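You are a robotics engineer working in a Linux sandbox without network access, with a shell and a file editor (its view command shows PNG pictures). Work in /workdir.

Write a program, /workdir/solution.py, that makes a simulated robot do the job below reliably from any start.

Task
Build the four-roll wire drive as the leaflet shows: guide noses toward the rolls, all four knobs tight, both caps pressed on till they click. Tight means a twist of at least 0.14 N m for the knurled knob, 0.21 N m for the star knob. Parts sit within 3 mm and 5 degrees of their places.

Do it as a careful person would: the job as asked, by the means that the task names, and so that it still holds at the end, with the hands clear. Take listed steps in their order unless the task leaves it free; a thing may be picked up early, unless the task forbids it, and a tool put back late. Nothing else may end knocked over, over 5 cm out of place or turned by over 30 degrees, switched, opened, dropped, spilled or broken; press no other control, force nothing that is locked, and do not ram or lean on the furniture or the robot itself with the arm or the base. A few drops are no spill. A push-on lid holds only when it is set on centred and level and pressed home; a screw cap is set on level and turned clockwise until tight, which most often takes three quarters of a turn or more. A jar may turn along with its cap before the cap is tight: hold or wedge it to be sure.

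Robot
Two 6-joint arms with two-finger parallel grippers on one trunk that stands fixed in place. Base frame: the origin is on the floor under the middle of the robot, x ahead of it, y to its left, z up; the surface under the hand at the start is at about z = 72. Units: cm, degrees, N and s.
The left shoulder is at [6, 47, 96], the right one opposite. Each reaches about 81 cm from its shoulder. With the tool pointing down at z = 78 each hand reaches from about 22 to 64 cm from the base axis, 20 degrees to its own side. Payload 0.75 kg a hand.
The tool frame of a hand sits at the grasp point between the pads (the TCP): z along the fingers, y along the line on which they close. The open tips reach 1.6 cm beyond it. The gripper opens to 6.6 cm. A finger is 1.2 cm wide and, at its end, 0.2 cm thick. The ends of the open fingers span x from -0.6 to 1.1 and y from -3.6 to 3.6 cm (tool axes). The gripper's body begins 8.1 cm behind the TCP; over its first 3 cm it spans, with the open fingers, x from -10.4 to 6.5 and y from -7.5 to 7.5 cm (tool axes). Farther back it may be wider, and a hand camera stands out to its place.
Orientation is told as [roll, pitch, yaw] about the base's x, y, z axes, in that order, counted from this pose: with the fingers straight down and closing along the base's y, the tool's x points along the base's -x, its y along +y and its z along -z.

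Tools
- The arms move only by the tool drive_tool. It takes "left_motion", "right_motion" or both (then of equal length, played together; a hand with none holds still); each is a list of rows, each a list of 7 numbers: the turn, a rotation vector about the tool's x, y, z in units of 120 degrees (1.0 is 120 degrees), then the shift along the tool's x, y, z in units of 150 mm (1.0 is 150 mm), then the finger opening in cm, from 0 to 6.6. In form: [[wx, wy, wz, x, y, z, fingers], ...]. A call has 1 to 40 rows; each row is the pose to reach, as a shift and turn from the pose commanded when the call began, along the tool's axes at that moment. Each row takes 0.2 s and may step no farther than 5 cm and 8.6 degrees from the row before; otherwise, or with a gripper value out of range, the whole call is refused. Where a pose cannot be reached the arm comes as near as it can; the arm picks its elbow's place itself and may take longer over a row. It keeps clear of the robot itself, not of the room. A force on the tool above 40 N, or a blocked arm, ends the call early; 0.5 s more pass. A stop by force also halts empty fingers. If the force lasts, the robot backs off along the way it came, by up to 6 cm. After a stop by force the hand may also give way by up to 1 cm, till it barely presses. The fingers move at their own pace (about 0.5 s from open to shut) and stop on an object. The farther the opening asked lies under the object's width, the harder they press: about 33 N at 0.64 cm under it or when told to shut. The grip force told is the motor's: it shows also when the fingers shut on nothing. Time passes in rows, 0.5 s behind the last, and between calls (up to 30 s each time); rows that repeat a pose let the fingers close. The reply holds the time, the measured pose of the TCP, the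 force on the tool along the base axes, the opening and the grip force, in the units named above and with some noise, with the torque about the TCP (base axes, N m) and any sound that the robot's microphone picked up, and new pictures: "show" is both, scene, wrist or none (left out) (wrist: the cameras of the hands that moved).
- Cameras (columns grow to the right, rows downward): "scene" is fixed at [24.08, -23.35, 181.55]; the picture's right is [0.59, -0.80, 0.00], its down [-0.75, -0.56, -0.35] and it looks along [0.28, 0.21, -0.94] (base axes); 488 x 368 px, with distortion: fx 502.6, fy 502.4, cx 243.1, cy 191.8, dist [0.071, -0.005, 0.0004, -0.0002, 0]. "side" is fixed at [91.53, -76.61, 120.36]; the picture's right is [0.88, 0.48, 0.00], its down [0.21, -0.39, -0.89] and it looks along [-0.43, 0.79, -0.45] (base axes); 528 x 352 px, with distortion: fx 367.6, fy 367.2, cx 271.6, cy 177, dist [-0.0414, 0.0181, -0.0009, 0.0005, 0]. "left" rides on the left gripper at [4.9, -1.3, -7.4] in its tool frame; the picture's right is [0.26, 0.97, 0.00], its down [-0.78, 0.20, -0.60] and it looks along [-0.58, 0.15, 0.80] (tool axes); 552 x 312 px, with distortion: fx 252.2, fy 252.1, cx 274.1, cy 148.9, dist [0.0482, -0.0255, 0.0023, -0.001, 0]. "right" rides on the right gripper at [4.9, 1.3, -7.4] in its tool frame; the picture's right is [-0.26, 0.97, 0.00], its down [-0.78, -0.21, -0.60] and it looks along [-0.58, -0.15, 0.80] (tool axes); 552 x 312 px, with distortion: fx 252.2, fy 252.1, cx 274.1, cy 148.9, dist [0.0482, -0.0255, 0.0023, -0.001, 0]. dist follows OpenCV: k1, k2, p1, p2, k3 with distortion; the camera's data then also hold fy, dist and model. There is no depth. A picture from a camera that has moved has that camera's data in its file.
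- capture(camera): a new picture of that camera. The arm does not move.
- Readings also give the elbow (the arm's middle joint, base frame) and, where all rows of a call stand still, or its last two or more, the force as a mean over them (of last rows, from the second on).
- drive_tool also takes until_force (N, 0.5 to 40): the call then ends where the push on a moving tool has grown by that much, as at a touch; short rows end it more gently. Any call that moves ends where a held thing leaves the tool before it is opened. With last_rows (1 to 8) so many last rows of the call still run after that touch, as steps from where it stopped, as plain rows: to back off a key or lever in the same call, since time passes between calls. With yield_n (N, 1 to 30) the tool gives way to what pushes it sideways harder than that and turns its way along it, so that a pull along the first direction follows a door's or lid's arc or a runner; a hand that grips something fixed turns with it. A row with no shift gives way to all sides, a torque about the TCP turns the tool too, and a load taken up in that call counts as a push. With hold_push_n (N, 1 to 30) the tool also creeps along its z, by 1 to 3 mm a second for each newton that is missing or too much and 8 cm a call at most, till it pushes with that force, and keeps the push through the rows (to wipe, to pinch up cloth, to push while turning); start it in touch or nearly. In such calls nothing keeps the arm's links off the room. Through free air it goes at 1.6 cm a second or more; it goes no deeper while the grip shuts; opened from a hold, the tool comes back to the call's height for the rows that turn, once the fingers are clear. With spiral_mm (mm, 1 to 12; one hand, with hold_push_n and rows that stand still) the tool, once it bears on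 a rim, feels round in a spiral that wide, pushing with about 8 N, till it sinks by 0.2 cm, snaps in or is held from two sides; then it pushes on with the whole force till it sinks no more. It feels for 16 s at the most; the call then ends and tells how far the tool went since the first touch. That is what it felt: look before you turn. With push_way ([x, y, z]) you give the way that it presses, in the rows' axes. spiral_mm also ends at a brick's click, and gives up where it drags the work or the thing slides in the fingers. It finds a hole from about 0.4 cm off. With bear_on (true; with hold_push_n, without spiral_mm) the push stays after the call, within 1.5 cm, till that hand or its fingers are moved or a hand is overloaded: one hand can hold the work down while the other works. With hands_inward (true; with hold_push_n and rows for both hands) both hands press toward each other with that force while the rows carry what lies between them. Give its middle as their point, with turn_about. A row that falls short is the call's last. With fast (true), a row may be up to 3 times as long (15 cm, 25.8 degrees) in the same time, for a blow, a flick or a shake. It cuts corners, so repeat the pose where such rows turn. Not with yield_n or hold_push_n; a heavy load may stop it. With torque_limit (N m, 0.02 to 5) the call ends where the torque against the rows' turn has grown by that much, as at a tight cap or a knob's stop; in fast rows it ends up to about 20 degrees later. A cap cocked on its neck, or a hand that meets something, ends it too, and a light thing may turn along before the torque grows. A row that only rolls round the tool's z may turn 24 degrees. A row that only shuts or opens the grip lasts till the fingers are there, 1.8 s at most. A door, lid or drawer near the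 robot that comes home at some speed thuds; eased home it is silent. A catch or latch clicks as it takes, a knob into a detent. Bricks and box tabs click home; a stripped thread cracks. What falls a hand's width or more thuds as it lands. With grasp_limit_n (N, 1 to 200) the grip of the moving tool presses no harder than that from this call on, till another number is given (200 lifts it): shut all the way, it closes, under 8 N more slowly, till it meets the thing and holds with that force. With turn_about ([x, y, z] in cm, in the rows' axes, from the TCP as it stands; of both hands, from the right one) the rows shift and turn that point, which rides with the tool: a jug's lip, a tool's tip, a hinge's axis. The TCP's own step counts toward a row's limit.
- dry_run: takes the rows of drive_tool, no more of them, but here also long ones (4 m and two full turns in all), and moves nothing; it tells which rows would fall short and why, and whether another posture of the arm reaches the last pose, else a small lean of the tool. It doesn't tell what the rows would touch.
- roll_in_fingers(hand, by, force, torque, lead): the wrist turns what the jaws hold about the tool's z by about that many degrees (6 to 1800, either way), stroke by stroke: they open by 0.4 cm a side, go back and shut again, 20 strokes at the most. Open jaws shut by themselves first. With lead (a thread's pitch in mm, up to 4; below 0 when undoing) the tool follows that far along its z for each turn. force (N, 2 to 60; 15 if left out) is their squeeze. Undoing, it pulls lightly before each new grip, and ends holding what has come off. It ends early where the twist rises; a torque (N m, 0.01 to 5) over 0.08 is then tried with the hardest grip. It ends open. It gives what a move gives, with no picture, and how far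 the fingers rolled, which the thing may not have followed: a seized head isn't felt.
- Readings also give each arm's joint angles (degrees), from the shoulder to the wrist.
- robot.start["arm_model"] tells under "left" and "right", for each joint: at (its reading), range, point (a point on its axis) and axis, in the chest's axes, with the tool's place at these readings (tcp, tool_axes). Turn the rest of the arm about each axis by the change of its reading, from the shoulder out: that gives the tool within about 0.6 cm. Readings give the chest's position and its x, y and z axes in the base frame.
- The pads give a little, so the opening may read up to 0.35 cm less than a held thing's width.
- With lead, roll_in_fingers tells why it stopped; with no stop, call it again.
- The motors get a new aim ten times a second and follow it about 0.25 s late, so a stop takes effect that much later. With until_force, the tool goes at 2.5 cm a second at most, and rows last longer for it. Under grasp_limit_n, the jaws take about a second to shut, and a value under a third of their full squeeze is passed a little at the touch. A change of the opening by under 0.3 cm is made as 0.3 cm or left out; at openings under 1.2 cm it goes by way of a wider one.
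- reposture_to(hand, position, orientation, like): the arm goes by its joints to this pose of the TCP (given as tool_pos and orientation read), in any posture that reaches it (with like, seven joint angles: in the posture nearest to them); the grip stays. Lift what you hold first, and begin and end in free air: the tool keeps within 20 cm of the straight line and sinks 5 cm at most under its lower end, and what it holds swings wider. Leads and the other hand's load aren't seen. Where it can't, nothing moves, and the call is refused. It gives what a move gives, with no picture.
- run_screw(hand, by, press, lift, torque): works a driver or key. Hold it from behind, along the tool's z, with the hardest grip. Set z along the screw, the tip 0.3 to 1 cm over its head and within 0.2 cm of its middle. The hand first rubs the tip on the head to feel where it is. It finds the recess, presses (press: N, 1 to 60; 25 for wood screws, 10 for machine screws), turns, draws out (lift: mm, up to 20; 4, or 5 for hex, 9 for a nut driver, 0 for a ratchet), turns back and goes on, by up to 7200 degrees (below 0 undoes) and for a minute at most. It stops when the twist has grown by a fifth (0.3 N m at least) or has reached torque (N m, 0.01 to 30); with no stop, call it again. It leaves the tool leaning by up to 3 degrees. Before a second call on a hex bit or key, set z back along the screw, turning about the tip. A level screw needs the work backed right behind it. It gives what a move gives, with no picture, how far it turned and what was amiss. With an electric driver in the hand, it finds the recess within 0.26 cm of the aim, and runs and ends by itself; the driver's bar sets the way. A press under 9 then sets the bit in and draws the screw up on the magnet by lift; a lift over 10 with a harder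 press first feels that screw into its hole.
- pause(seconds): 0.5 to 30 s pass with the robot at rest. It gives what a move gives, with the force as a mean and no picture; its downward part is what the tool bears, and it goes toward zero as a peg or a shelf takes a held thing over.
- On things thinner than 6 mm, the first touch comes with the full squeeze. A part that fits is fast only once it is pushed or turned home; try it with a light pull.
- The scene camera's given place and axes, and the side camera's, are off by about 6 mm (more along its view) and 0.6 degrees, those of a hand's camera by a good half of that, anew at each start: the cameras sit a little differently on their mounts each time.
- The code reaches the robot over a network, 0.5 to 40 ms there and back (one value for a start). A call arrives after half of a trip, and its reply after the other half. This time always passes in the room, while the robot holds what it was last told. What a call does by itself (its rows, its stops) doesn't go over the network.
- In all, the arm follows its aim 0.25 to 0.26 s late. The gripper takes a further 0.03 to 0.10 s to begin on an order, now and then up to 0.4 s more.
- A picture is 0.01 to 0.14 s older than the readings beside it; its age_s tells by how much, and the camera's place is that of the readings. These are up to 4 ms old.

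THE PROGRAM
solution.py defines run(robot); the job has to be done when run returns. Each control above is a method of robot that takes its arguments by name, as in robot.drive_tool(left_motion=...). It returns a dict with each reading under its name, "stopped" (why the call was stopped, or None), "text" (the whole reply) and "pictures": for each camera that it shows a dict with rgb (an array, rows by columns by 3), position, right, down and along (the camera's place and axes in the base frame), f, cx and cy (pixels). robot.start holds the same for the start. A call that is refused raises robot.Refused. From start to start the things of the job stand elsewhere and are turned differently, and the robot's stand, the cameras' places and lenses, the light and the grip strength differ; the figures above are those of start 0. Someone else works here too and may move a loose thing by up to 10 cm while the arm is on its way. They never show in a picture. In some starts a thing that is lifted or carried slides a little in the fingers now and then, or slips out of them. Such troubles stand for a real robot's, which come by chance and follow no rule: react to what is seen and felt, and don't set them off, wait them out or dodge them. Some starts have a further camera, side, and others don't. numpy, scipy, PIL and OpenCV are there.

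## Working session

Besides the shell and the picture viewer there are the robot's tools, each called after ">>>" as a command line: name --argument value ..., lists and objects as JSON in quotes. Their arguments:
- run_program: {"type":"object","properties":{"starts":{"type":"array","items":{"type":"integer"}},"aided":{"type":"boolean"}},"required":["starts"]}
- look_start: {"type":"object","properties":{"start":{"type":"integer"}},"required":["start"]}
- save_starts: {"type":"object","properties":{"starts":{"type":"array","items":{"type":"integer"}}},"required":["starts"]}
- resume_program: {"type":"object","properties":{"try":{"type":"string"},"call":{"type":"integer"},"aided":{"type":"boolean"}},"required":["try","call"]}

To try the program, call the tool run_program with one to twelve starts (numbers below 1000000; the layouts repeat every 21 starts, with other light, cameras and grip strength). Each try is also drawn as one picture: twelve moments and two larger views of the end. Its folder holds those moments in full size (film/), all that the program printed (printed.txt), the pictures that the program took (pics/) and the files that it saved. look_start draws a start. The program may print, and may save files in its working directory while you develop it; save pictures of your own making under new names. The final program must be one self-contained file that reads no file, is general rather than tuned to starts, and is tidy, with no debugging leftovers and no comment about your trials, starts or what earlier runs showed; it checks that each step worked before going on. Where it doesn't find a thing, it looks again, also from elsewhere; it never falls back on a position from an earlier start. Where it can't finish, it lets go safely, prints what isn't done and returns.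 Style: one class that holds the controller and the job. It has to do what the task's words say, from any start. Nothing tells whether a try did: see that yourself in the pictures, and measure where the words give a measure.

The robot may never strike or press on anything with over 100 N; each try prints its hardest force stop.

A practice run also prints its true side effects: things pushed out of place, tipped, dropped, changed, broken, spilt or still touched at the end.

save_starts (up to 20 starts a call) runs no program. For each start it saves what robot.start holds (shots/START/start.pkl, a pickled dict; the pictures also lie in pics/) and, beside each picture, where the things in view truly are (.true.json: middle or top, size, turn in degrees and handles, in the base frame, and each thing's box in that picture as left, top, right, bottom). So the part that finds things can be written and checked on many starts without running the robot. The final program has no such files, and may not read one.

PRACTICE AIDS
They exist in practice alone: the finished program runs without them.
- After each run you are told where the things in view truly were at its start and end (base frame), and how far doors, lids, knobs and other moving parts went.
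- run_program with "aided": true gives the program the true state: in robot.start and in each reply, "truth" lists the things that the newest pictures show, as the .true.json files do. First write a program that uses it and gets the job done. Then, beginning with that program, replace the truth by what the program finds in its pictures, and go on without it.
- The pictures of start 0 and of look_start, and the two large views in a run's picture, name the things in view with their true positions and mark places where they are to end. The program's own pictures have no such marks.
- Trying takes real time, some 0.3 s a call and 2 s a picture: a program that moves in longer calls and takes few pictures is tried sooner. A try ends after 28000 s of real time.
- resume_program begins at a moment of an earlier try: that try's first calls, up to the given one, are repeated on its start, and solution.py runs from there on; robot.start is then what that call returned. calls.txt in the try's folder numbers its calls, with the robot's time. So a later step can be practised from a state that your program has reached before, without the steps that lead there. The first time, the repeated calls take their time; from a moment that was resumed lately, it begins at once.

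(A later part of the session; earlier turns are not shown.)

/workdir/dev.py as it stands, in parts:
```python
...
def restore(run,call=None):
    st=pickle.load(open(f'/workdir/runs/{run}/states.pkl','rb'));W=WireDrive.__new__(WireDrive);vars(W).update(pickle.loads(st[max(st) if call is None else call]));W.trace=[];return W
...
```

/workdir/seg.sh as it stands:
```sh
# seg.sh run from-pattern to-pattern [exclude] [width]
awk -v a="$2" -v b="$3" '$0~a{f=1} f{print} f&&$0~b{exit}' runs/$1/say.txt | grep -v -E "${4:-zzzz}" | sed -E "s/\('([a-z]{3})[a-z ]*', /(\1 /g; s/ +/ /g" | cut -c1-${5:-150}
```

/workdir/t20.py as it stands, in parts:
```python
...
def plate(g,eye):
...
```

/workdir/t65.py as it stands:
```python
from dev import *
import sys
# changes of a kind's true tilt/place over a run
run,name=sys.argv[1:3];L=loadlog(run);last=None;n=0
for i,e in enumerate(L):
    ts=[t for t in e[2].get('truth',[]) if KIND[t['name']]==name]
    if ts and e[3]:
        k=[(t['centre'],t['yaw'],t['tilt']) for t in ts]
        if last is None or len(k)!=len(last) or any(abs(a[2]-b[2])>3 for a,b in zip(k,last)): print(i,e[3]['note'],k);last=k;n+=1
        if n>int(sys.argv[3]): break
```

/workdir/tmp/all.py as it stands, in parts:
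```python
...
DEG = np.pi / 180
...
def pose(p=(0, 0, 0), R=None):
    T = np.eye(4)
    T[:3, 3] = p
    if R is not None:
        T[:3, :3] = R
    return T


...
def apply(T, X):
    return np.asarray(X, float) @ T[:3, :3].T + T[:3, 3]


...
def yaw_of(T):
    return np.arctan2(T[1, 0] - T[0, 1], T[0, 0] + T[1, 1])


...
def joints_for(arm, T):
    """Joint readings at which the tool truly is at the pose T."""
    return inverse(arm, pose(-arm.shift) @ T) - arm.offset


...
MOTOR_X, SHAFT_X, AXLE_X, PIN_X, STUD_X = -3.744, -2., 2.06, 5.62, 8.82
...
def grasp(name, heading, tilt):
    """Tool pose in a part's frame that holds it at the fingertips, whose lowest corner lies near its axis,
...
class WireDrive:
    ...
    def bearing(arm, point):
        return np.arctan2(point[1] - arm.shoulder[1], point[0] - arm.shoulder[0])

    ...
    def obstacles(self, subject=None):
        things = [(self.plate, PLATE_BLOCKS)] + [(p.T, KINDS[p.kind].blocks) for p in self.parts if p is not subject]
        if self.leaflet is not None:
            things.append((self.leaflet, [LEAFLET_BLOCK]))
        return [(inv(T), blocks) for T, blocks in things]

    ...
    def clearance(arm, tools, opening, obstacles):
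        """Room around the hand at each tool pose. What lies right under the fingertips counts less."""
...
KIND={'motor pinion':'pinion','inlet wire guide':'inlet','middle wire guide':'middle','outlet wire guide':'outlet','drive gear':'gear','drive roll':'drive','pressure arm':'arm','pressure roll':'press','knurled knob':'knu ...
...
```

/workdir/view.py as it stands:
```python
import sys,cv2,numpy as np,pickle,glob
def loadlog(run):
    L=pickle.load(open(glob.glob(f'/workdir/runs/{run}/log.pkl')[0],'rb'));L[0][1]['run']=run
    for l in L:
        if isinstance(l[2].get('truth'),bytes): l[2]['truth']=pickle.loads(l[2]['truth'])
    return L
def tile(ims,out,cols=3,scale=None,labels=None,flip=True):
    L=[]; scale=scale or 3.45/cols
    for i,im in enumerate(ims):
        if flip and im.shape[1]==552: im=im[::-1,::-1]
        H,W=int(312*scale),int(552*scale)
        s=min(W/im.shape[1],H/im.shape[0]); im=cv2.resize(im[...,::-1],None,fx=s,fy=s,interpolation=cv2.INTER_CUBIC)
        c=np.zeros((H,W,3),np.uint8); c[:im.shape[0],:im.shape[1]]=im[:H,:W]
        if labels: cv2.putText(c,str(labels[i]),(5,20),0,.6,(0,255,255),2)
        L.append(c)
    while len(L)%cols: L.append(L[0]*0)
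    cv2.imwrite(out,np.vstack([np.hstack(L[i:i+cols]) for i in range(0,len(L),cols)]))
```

View /workdir/tmp/a.png

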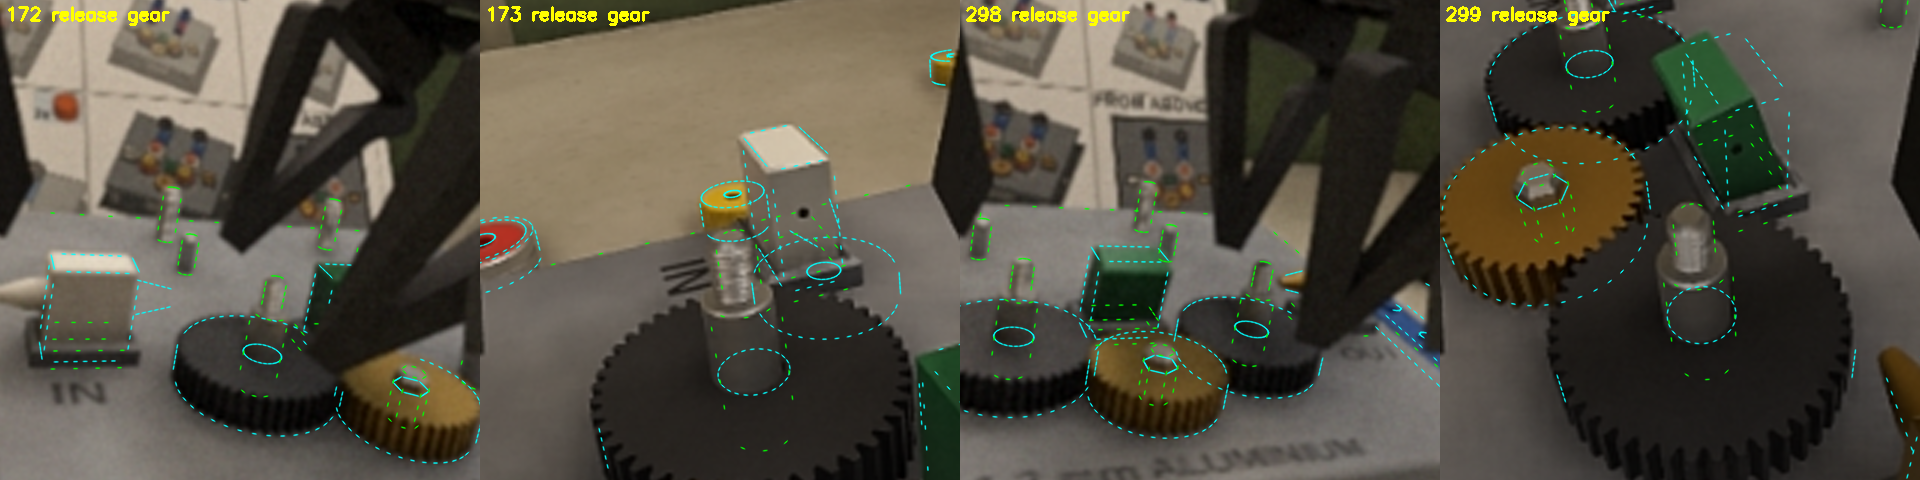

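```bash
cd /workdir; cat > t66.py <<'E'
from dev import *
import sys
def show(run,a,b,name):
    L=loadlog(run)
    for i in range(a,b+1):
        e=L[i];o=e[2]
        if e[0]!='drive_tool': continue
        nm='left' if 'left_motion' in e[1] else 'right';p=np.array(o[nm+'_tool_pos'])
        ts=sorted([t for t in o.get('truth',[]) if KIND[t['name']]==name],key=lambda t:np.linalg.norm(t['centre']-p))[:2]
        print(i,e[3]['note'],nm[0],len(e[1][nm+'_motion']),p,o[nm+'_width'],o[nm+'_force'],[(t['centre'],t['yaw'],t['tilt']) for t in ts],(o['stopped'] or '')[:70],o.get('heard',''))
if __name__=='__main__': show(sys.argv[1],int(sys.argv[2]),int(sys.argv[3]),sys.argv[4])
E
grep -h 'slipped' runs/021_start{2,4,11}/say.txt; grep -h 'leaves\|left the' runs/021_start*/say.txt | cut -c1-200
```

```text
[126 353s] SETBACK pinion it slipped out of the fingers
[885 2590s] SETBACK cap it slipped out of the fingers
[931 2690s] SETBACK cap it slipped out of the fingers
[1134 3101s] SETBACK press it slipped out of the fingers
[930 2487s] STOPPED stopped in row 5 (right hand): the held thing left the tool; the commanded pose is now the measured one []
[1134 3098s] STOPPED stopped in row 6 (right hand): the held thing left the tool; the commanded pose is now the measured one []
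[126 351s] STOPPED stopped in row 8 (right hand): the held thing left the tool; the commanded pose is now the measured one []
[885 2588s] STOPPED stopped in row 9 (right hand): the held thing left the tool; the commanded pose is now the measured one []
[931 2688s] STOPPED stopped in row 8 (right hand): the held thing left the tool; the commanded pose is now the measured one []
```

```bash
cd /workdir; X='plate|STOPPED|seat merit|hover|first|second|down|survey'; ./seg.sh 021_start4 'DONE cap' 'zzz' "$X" 130 | head -40
```

```text
[878 2572s] DONE cap 2571.6
[880 2581s] plan cap right 1.07 1.07
[884 2588s] width 1.67 33.0 [-0.17 -0.06 -0.11]
[885 2590s] SETBACK cap it slipped out of the fingers
[889 2599s] plan cap right 1.07 1.07
[895 2610s] width 1.94 33.1 [0.03 0.04 0.00]
[898 2620s] hold 0.48 65 [ 0.20 0.11 -0.11 1.27 -3.81 0.14] [0.51 0.07 2.08]
[898 2620s] wide 0.67 57 [ 0.42 0.25 0.46 3.56 -9.77 -0.19]
[898 2620s] base 0.71 114 [ 0.03 0.05 0.02 -0.18 0.06 -0.01]
[898 2620s] SETBACK cap it did not go onto its place
[903 2635s] h 0.37 [-0.03 -0.00 0.63 -0.23 0.05 0.04] [-1.3, -3.5, 1.2]
[904 2636s] h 0.13 [ 0.02 0.03 0.62 -0.21 -0.05 0.04] [-3.6, -6.7, 7.2]
[906 2638s] release 4.59 [ 0.01 -0.02 -0.07]
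[908 2641s] plan cap right 1.07 1.07
[912 2648s] width 1.98 32.9 [-0.01 -0.01 0.09]
[915 2659s] hold 0.39 63 [-0.11 0.03 0.11 -0.50 1.23 -0.19] [0.70 0.07 1.92]
[915 2659s] wide 0.62 64 [ 0.32 0.24 0.27 -1.17 2.35 -0.48]
[915 2659s] SETBACK cap it did not go onto its place
[920 2673s] h 0.54 [-0.26 -0.03 0.49 0.03 0.42 0.08] [-0.4, 0.0, 1.7]
[921 2674s] h -0.01 [-0.32 -0.01 -0.07 0.01 0.52 0.09] [0.0, 0.2, 0.8]
[922 2675s] h -0.57 [-0.25 -0.03 -0.20 0.07 0.33 0.09] [-2.4, -1.6, 6.4]
[924 2677s] release 4.63 [-0.05 0.02 -0.00]
[926 2681s] plan cap right 1.07 1.07
[930 2688s] width 1.94 33.3 [0.05 0.21 0.22]
[931 2690s] SETBACK cap it slipped out of the fingers
[935 2699s] plan cap right 1.06 1.06
[939 2706s] width 1.63 33.7 [0.00 0.09 0.01]
[942 2717s] hold 0.88 59 [ 0.04 0.15 0.02 -0.13 0.03 0.01] [ 0.60 -0.02 1.98]
[942 2717s] base 0.7 115 [-0.01 -0.02 -0.00 -0.10 0.13 -0.03]
[945 2722s] h 0.60 [-0.04 0.13 0.97 0.52 -0.10 0.08] [1.9, 0.2, 8.4]
[947 2739s] spiral [-0.16 0.59 1.00 1.04 0.35 0.16] ["stopped in row 1 (right hand): the force on the tool changed by as much as w
[951 2742s] hold 0.76 58 [-0.01 -0.02 0.02 -0.56 0.09 0.02] [ 0.61 -0.00 1.97]
[951 2742s] wide 0.8 57 [ 0.02 0.08 -0.03 5.14 -0.88 -0.13]
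[951 2742s] base 0.75 118 [-0.01 0.01 0.01 -0.19 0.04 -0.01]
[956 2752s] h 0.47 [ 0.02 0.04 0.98 0.14 0.20 -0.18] [0.6, 0.8, 8.8]
[958 2770s] spiral [ 0.09 -0.04 1.01 1.53 0.45 -0.01] ["stopped in row 1 (right hand): the force on the tool changed by as much as
[962 2772s] hold 0.84 58 [ 0.02 0.02 -0.01 -0.02 0.06 -0.07] [0.57 0.00 1.98]
[962 2772s] base 0.75 110 [ 0.02 -0.01 0.01 -0.11 0.13 -0.01]
[965 2777s] h 0.48 [-0.04 0.06 0.99 0.04 -0.13 -0.08] [-1.0, -1.6, 5.2]
[967 2795s] spiral [-0.29 0.52 1.01 0.08 -0.03 -0.58] ["stopped in row 1 (right hand): the force on the tool changed by as much as
```

```bash
cd /workdir; python t66.py 021_start4 884 886 cap; python t66.py 021_start4 895 896 cap;python t66.py 021_start4 930 932 cap; python t66.py 021_start4 939 940 cap; python t66.py 021_start2 125 127 pinion;  python t66.py 021_start11 1133 1135 press; python vw.py 021_start4 887:894 933:942 -z
```

```text
884 pick cap r 2 [ 58.05 -30.68  74.14] 1.67 [-2.1, -1.0, 2.6] [([56.0, -1.0, 80.5], 28.0, 0)]  
885 over cap r 23 [ 57.99 -30.60  84.34] 0.0 [-1.0, -1.0, -1.7] [([56.0, -1.0, 80.5], 28.0, 0)] stopped in row 9 (right hand): the held thing left the tool; the comma 
886 recover cap r 2 [ 57.97 -30.66  84.36] 0.8 [-1.6, -1.3, -0.5] [([56.0, -1.0, 80.5], 28.0, 0)]  
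895 pick cap r 2 [ 58.47 -29.31  74.27] 1.94 [-0.1, 0.0, 0.6] [([56.0, -1.0, 80.5], 28.0, 0)]  
896 over cap r 21 [56.29 -8.51 83.47] 1.94 [0.8, 0.5, 1.4] [([56.0, -1.0, 80.5], 28.0, 0)]  
930 pick cap r 2 [39.25 -4.36 74.19] 1.94 [-0.3, -1.1, 1.9] [([56.0, -1.0, 80.5], 28.0, 0)]  
931 over cap r 19 [39.11 -4.30 84.51] 0.0 [-0.9, -0.2, -1.5] [([56.0, -1.0, 80.5], 28.0, 0)] stopped in row 8 (right hand): the held thing left the tool; the comma 
932 recover cap r 2 [39.14 -4.34 84.52] 0.8 [-0.1, -0.4, -0.3] [([56.0, -1.0, 80.5], 28.0, 0)]  
939 pick cap r 2 [31.33 -5.85 74.15] 1.63 [-1.1, -1.8, 0.5] [([56.0, -1.0, 80.5], 28.0, 0)]  
940 over cap r 24 [56.27 -8.64 83.40] 1.63 [0.0, -0.3, 0.5] [([56.0, -1.0, 80.5], 28.0, 0)]  
125 pick pinion r 2 [35.81  5.52 74.17] 3.46 [-1.9, -5.1, 2.2] [([35.8, 5.4, 72.5], -99.0, 0)]  
126 over pinion r 24 [35.68  5.56 83.25] 0.0 [-0.3, 0.5, -1.4] [([35.6, 5.6, 72.5], -94.0, 0)] stopped in row 8 (right hand): the held thing left the tool; the comma 
127 recover pinion r 2 [35.64  5.45 83.25] 0.79 [-1.4, -2.3, 0.5] [([35.6, 5.6, 72.5], -94.0, 0)]  
1133 pick press r 2 [ 40.71 -27.51  73.89] 3.84 [-0.7, -2.2, 3.7] [([40.9, -27.0, 72.6], -90.0, 0), ([53.7, -25.9, 72.6], -89.0, 0)]  
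1134 over press r 40 [ 40.89 -27.64  81.17] 0.0 [-0.6, -0.1, 0.6] [([41.1, -27.1, 72.6], -96.0, 0), ([53.7, -25.9, 72.6], -89.0, 0)] stopped in row 6 (right hand): the held thing left the tool; the comma 
1135 recover press r 2 [ 40.89 -27.64  81.16] 0.81 [0.3, 0.2, 0.3] [([41.1, -27.1, 72.6], -96.0, 0), ([53.7, -25.9, 72.6], -89.0, 0)]  
```

View /workdir/tmp/a.png

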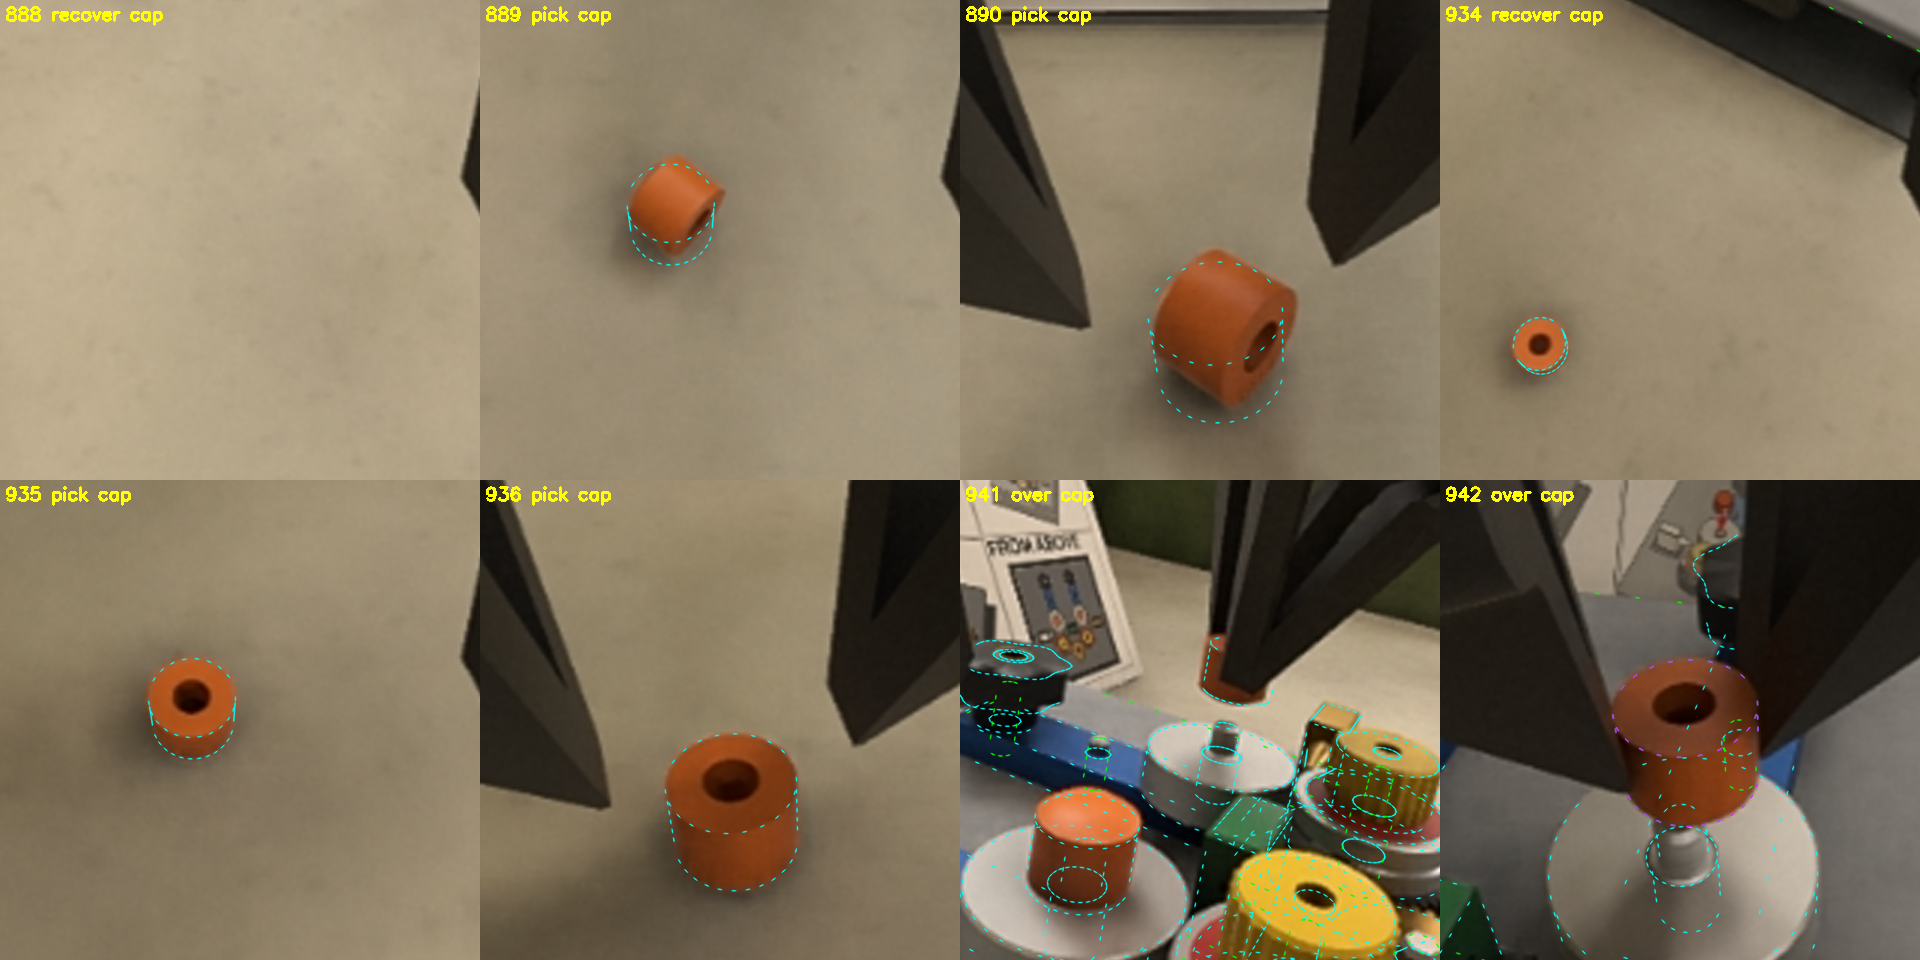

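```bash
cd /workdir; X='plate|STOPPED|hover|down|survey|  h |release'; ./seg.sh 021_start1 'DONE middle' 'zzz' "$X" 110 | head -22; python t65.py 021_start1 outlet 5;  ./seg.sh 021_start6 'plan inlet' 'SETBACK' "$X" 110 | tail -9; ./seg.sh 021_start6 'plan star' 'zzz' "$X" 110 | tail -22
```

```text
[99 280s] DONE middle 280.4
[101 298s] first 0.96 55 0.49 [ 0.11 0.05 -0.04 0.08 -0.40 1.62]
[101 298s] plan outlet left relay 0.75 0.75
[102 300s] second 0.91 110 [-0.07 0.02 0.08 -0.06 -0.42 -0.80]
[107 308s] width 3.39 33.2 [0.01 0.06 0.06]
[107 308s] seat merit 0.98
[117 336s] first 0.78 52 0.38 [ 0.46 0.29 -0.33 0.16 -0.12 179.52]
[117 336s] plan outlet right 1.09 0.87
[118 343s] second 0.61 107 [ 0.11 0.08 0.25 0.35 -0.31 2.52]
[123 351s] width 3.16 32.9 [-0.24 0.00 0.05]
[123 351s] seat merit 0.99
[126 364s] hold 0.42 68 [ 0.12 -0.04 -0.07 -0.49 -0.37 0.22] [ 0.63 -0.71 2.81]
[126 364s] wide 0.53 84 [-0.57 -0.00 -0.59 0.41 10.61 -0.04]
[126 364s] SETBACK outlet it did not go onto its place
[129 374s] seat merit 1.00
[137 394s] first 0.69 52 0.43 [ 0.23 0.63 -0.32 0.06 -0.03 -173.94]
[137 394s] plan outlet right 1.09 1.09
[139 406s] second 0.42 98 [ 0.04 0.01 -0.03 -0.05 0.27 1.21]
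[139 406s] SETBACK outlet it is not seen between the fingers
[142 411s] first 0.7 52 0.26 [ 0.16 -0.44 0.24 -0.08 0.03 176.38]
[142 411s] plan outlet right 1.09 1.09
[144 423s] second 0.35 98 [-0.03 -0.12 -0.24 0.18 0.14 -0.28]
1  [([66.7, 23.1, 73.3], -84.0, 0)]
122 pick outlet [([37.2, -8.3, 73.3], -173.0, 37)]
135 recover outlet [([38.3, -5.4, 73.2], 154.0, 46)]
[31 115s] seat merit 0.57
[34 126s] hold 0.71 70 [ 0.12 0.03 0.11 0.92 -2.30 0.03] [1.19 0.69 2.52]
[39 133s] seated [ 0.06 -0.05 0.01 -0.06 -0.08 -0.10] [(inl [54.0, 2.9, 78.8], -89.0, 2)]
[44 138s] confirm 0.81 99 [-0.31 -0.03 0.02 0.04 -0.41 3.86] [(inl [53.8, 2.9, 78.9], -90.0, 12)]
[49 147s] width 3.38 32.8 [0.01 0.08 0.02]
[51 149s] seat merit 0.17
[55 161s] hold 0.9 94 [ 0.07 0.02 0.16 0.54 -10.11 -0.16] [1.13 0.69 2.43]
[55 161s] seat merit -1.68
[55 161s] SETBACK inlet it did not go onto its place
[562 1642s] plan star right -0.15 -0.15
[563 1645s] second 0.91 214 [-0.11 -0.08 0.20 -0.18 0.17 0.60]
[566 1650s] width 3.08 33.2 [ 0.16 0.07 -0.04]
[566 1650s] seat merit -0.22
[569 1662s] hold 0.31 164 [-0.05 0.00 -0.04 -1.20 1.13 -6.50] [1.65 0.02 1.94]
[569 1662s] wide 0.83 162 [ 0.05 0.03 -0.36 2.24 -3.18 -3.19]
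[569 1662s] seat merit -1.33
[569 1662s] SETBACK star it did not go onto its place
[572 1673s] seat merit 0.98
[582 1696s] first 0.91 101 0.66 [ 0.27 0.01 -0.18 -0.00 0.16 -0.64]
[582 1696s] plan star right -0.15 -0.15
[583 1700s] second 0.93 208 [-0.04 -0.01 0.09 -0.07 0.07 -0.39]
[586 1705s] width 3.12 33.3 [0.13 0.14 0.08]
[586 1705s] seat merit -0.05
[590 1720s] hold 0.8 161 [-0.16 -0.09 -0.06 0.17 -0.54 -4.65] [ 1.72 -0.01 2.06]
[596 1730s] thread -16 4 rise -0.00
[596 1730s] seated [ 0.03 -0.10 0.69 0.28 0.44 -16.03] [(sta [62.8, -0.9, 80.2], -101.0, 0)]
```

```bash
cd /workdir; grep -h 'strokes' runs/021_start*/say.txt | awk '{printf "%s%d/%d ",substr($4,1,1),$5,$7}'; echo; grep -h leaflet runs/021_start*/say.txt | sed 's/np.float64//' | cut -c20-100 | tr '\n' ' '; cat > t67.py <<'E'
from dev import *
for s in (6,0):
  W=restore(f'021_start{s}');print(W.plate[:3,3],[np.r_[a.offset/DEG,a.shift] for a in W.arms],W.leaflet[:2,3],yaw_of(W.leaflet)/DEG)
  W.parts=[p for p in W.parts if p.kind not in('star','press','cap')];ob=W.obstacles();axis=pose(apply(W.plate,(STUD_X,3.6,1)))
  for a in W.arms:
    for tilt in (42,48,54,60):
        hs=W.bearing(a,axis[:3,3])+np.arange(-24,25,6)*DEG;tools=[axis@grasp('star',h,tilt*DEG)[0] for h in hs]
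        print(a.name,tilt,'elbow',np.array([joints_for(a,T)[2]/DEG for T in tools]).round().astype(int),'sh',np.array([joints_for(a,T)[1]/DEG for T in tools]).round().astype(int),'room',W.clearance(a,tools,4.2,ob).round(1))
E
python t67.py
```

```text
r42/55 r6/55 r48/14 r42/38 r36/54 r6/55 r48/16 r42/38 r42/54 r12/55 r48/6 r42/34 r36/54 r6/55 r48/14 r42/38 r36/55 r6/55 r48/16 r42/42 l6/55 l36/55 l42/38 l48/14 r42/55 r6/55 r48/14 r42/38 r42/54 r12/55 r36/55 r6/55 r48/16 r42/38 r42/55 r6/55 r48/14 r42/38 r29/54 r6/55 
0.24018961883643095), 73, -6.5) [72.38 -5.46] 0.23324361873023652), 72.5, 1.5) [72.59 -3.50] 0.2592930461553966), 73.5, 6.5) [73.22  2.48] 0.23379737598931086), 73, -8.5) [73.74  4.95] 0.2620955223546309), 72, 5) [72.44 -4.98] 0.21436405221329013), 70.5, -3.5) [69.89 -9.98] 0.23928460321005657), 69, 1.5) [69.13 -5.00] 0.25523414782741494), 70, -1.5) [ 69.73 -10.50] 0.21638592047726407), 69.5, 2) [69.55 -1.50] 0.23324660860440313), 72, -3.5) [72.58  9.48] 0.2579618789693888), 71.5, 10) [71.50  0.00] 0.22548222344587832), 69, -3.5) [69.31  4.99] [55.35 -4.16 77.42] [array([ 0.87,  0.05, -0.08, -1.40, -3.50,  2.09, -0.13,  0.20, -0.22]), array([-1.32,  0.24, -1.10,  4.47, -2.28,  1.45,  0.07, -0.21, -0.29])] [69.55 -1.50] 1.9999999999999996
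left 42 elbow [0 0 0 0 0 0 0 0 0] sh [0 0 0 0 0 0 0 0 0] room [1.20 1.20 1.20 1.30 1.30 1.30 0.90 0.50 0.50]
left 48 elbow [ 0  0  9 15 16 15  9  0  0] sh [ 1  1 -3 -6 -7 -6 -3  1  1] room [ 1.20  1.20  0.60  0.50  0.50  0.50  0.50 -0.50 -0.50]
left 54 elbow [ 9 21 26 29 30 29 26 21  9] sh [ -1  -7 -10 -11 -12 -11 -10  -7  -1] room [ 1.20  1.00  0.10 -0.60 -0.60 -0.60 -0.60 -0.60 -0.70]
left 60 elbow [23 30 34 37 37 37 34 30 22] sh [ -6 -10 -12 -13 -13 -13 -12 -10  -6] room [ 0.80  0.90  0.10 -0.80 -0.60 -0.90 -0.90 -0.80 -0.80]
right 42 elbow [1 1 1 1 1 1 1 1 1] sh [0 0 0 0 0 0 0 0 0] room [0.50 0.50 0.70 1.40 1.30 1.10 1.10 1.10 1.10]
right 48 elbow [ 1 15 22 25 26 25 22 16  1] sh [  1  -6  -9 -11 -11 -11  -9  -6   1] room [-0.50 -0.50  0.30  0.50  0.50  0.10  0.20  0.10  0.10]
right 54 elbow [21 29 33 35 36 36 33 29 22] sh [ -7 -11 -13 -14 -14 -14 -13 -11  -7] room [-0.70 -0.70 -0.50 -0.60 -0.30 -0.50 -0.40 -0.40 -0.30]
right 60 elbow [30 36 40 42 43 42 40 36 30] sh [-10 -13 -14 -15 -16 -16 -15 -13 -10] room [-0.80 -0.80 -0.60 -0.80 -0.60 -0.70 -0.40 -0.60 -0.50]
[54.05 -4.74 77.42] [array([ 0.41, -0.40,  0.22, -1.54,  1.14, -0.03,  0.44, -0.11, -0.29]), array([ 1.30,  0.46, -0.13, -4.51, -1.63, -2.87, -0.48,  0.13,  0.14])] [72.38 -5.46] -6.5
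left 42 elbow [ 0  0  0  9 11  9  0  0  0] sh [ 0  0  0 -4 -5 -4  0  0  0] room [1.20 1.20 1.20 1.30 1.30 1.30 1.00 0.50 0.50]
left 48 elbow [10 20 25 28 28 27 25 20  9] sh [ -3  -8 -11 -12 -12 -12 -11  -8  -3] room [ 1.20  1.20  0.60  0.50  0.50  0.50  0.50 -0.40 -0.50]
left 54 elbow [25 31 35 37 38 37 35 31 25] sh [ -9 -12 -14 -15 -15 -15 -14 -12  -9] room [ 1.20  1.20  0.20 -0.60 -0.50 -0.60 -0.60 -0.60 -0.70]
left 60 elbow [32 38 41 43 44 43 41 38 32] sh [-11 -13 -15 -16 -16 -16 -15 -13 -11] room [ 0.80  1.00  0.20 -0.70 -0.50 -0.90 -0.80 -0.80 -0.80]
right 42 elbow [ 0 10 17 20 21 20 16  8  0] sh [  0  -5  -8 -10 -10 -10  -8  -4   0] room [0.50 0.50 0.80 1.40 1.30 1.10 1.10 1.10 1.10]
right 48 elbow [20 27 31 33 34 33 31 26 19] sh [ -9 -12 -14 -15 -15 -15 -14 -12  -8] room [-0.50 -0.50  0.30  0.50  0.50  0.10  0.10  0.10  0.10]
right 54 elbow [31 36 39 41 42 41 39 36 30] sh [-12 -15 -16 -17 -17 -17 -16 -14 -12] room [-0.70 -0.70 -0.50 -0.60 -0.40 -0.60 -0.30 -0.40 -0.40]
right 60 elbow [37 42 45 47 48 47 45 41 36] sh [-13 -16 -17 -18 -18 -18 -17 -15 -13] room [-0.80 -0.80 -0.50 -0.80 -0.60 -0.80 -0.40 -0.50 -0.60]
```

```bash
cd /workdir; cat > t68.py <<'E'
from dev import *
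for d in sorted(glob.glob('runs/02[01]_*')+glob.glob('runs/019_*')):
  run=os.path.basename(d);W=restore(run);L=loadlog(run);s=L[0][2]
  print(run[9:],W.plate[:2,3],round(yaw_of(W.plate)/DEG,1),'R',(W.plate[:2,3]-W.right.shift[:2]-W.right.shoulder[:2]),'L',(W.plate[:2,3]-W.left.shift[:2]-W.left.shoulder[:2]),s['chest position'],W.right.shoulder)
E
python t68.py
```

```text
14 [54.18 -4.52] 0.1 R [48.48 42.33] L [ 47.92 -51.38] [-0.01, -0.01, 96.0] [  5.99 -47.01  96.00]
18 [53.77 -4.64] 0.0 R [47.64 42.25] L [ 47.83 -51.55] [0.01, -0.02, 96.01] [  6.01 -47.02  96.01]
19 [53.92 -4.65] -0.3 R [47.51 42.23] L [ 48.32 -51.62] [-0.01, 0.02, 96.01] [  5.99 -46.98  96.01]
27 [55.20 -4.42] -0.0 R [49.13 43.05] L [ 49.28 -51.71] [0.02, -0.0, 95.99] [  6.02 -47.00  95.99]
3 [54.54  5.87] 0.3 R [48.30 52.99] L [ 48.78 -41.22] [0.01, 0.0, 95.99] [  6.01 -47.00  95.99]
30 [54.21 -4.55] -0.0 R [48.04 42.28] L [ 48.38 -51.40] [0.01, -0.0, 95.99] [  6.01 -47.00  95.99]
33 [53.87 -4.40] 0.1 R [47.87 42.64] L [ 47.88 -51.40] [0.0, -0.0, 95.99] [  6.00 -47.00  95.99]
5 [53.79 -4.29] 0.5 R [47.88 42.81] L [ 47.58 -51.43] [0.01, 0.01, 95.98] [  6.01 -46.99  95.98]
0 [54.05 -4.74] 0.2 R [48.53 42.14] L [ 47.61 -51.62] [0.0, -0.01, 95.99] [  6.00 -47.01  95.99]
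1 [54.48 -5.02] -0.5 R [48.17 42.34] L [ 48.76 -52.44] [-0.0, 0.01, 95.98] [  6.00 -46.99  95.98]
10 [53.64 -4.54] -0.0 R [47.69 42.74] L [ 47.65 -51.77] [-0.01, 0.0, 96.01] [  5.99 -47.00  96.01]
11 [54.45 -4.34] -0.0 R [48.60 43.11] L [ 48.32 -51.75] [0.01, 0.01, 96.0] [  6.01 -46.99  96.00]
12 [53.99 -4.37] 0.1 R [47.98 42.70] L [ 48.03 -51.40] [0.0, -0.02, 96.0] [  6.00 -47.02  96.00]
2 [54.16 -5.03] -0.3 R [48.12 41.99] L [ 48.23 -52.05] [0.01, 0.0, 96.0] [  6.01 -47.00  96.00]
3 [54.47  5.86] 0.3 R [48.23 53.00] L [ 48.71 -41.25] [0.01, 0.0, 95.99] [  6.01 -47.00  95.99]
4 [54.03 -4.40] 0.2 R [48.16 42.59] L [ 47.80 -51.34] [0.01, -0.01, 96.0] [  6.01 -47.01  96.00]
6 [55.35 -4.16] 0.3 R [49.28 43.05] L [ 49.48 -51.36] [-0.0, -0.0, 95.98] [  6.00 -47.00  95.98]
7 [53.51 -4.05] 0.3 R [47.38 43.10] L [ 47.73 -51.07] [-0.01, 0.01, 96.0] [  5.99 -46.99  96.00]
8 [54.17 -4.02] 0.1 R [47.96 43.14] L [ 48.48 -51.11] [0.0, 0.0, 95.98] [  6.00 -47.00  95.98]
9 [54.17 -4.43] -0.1 R [48.03 42.43] L [ 48.40 -51.34] [-0.01, -0.0, 96.0] [  5.99 -47.00  96.00]
```

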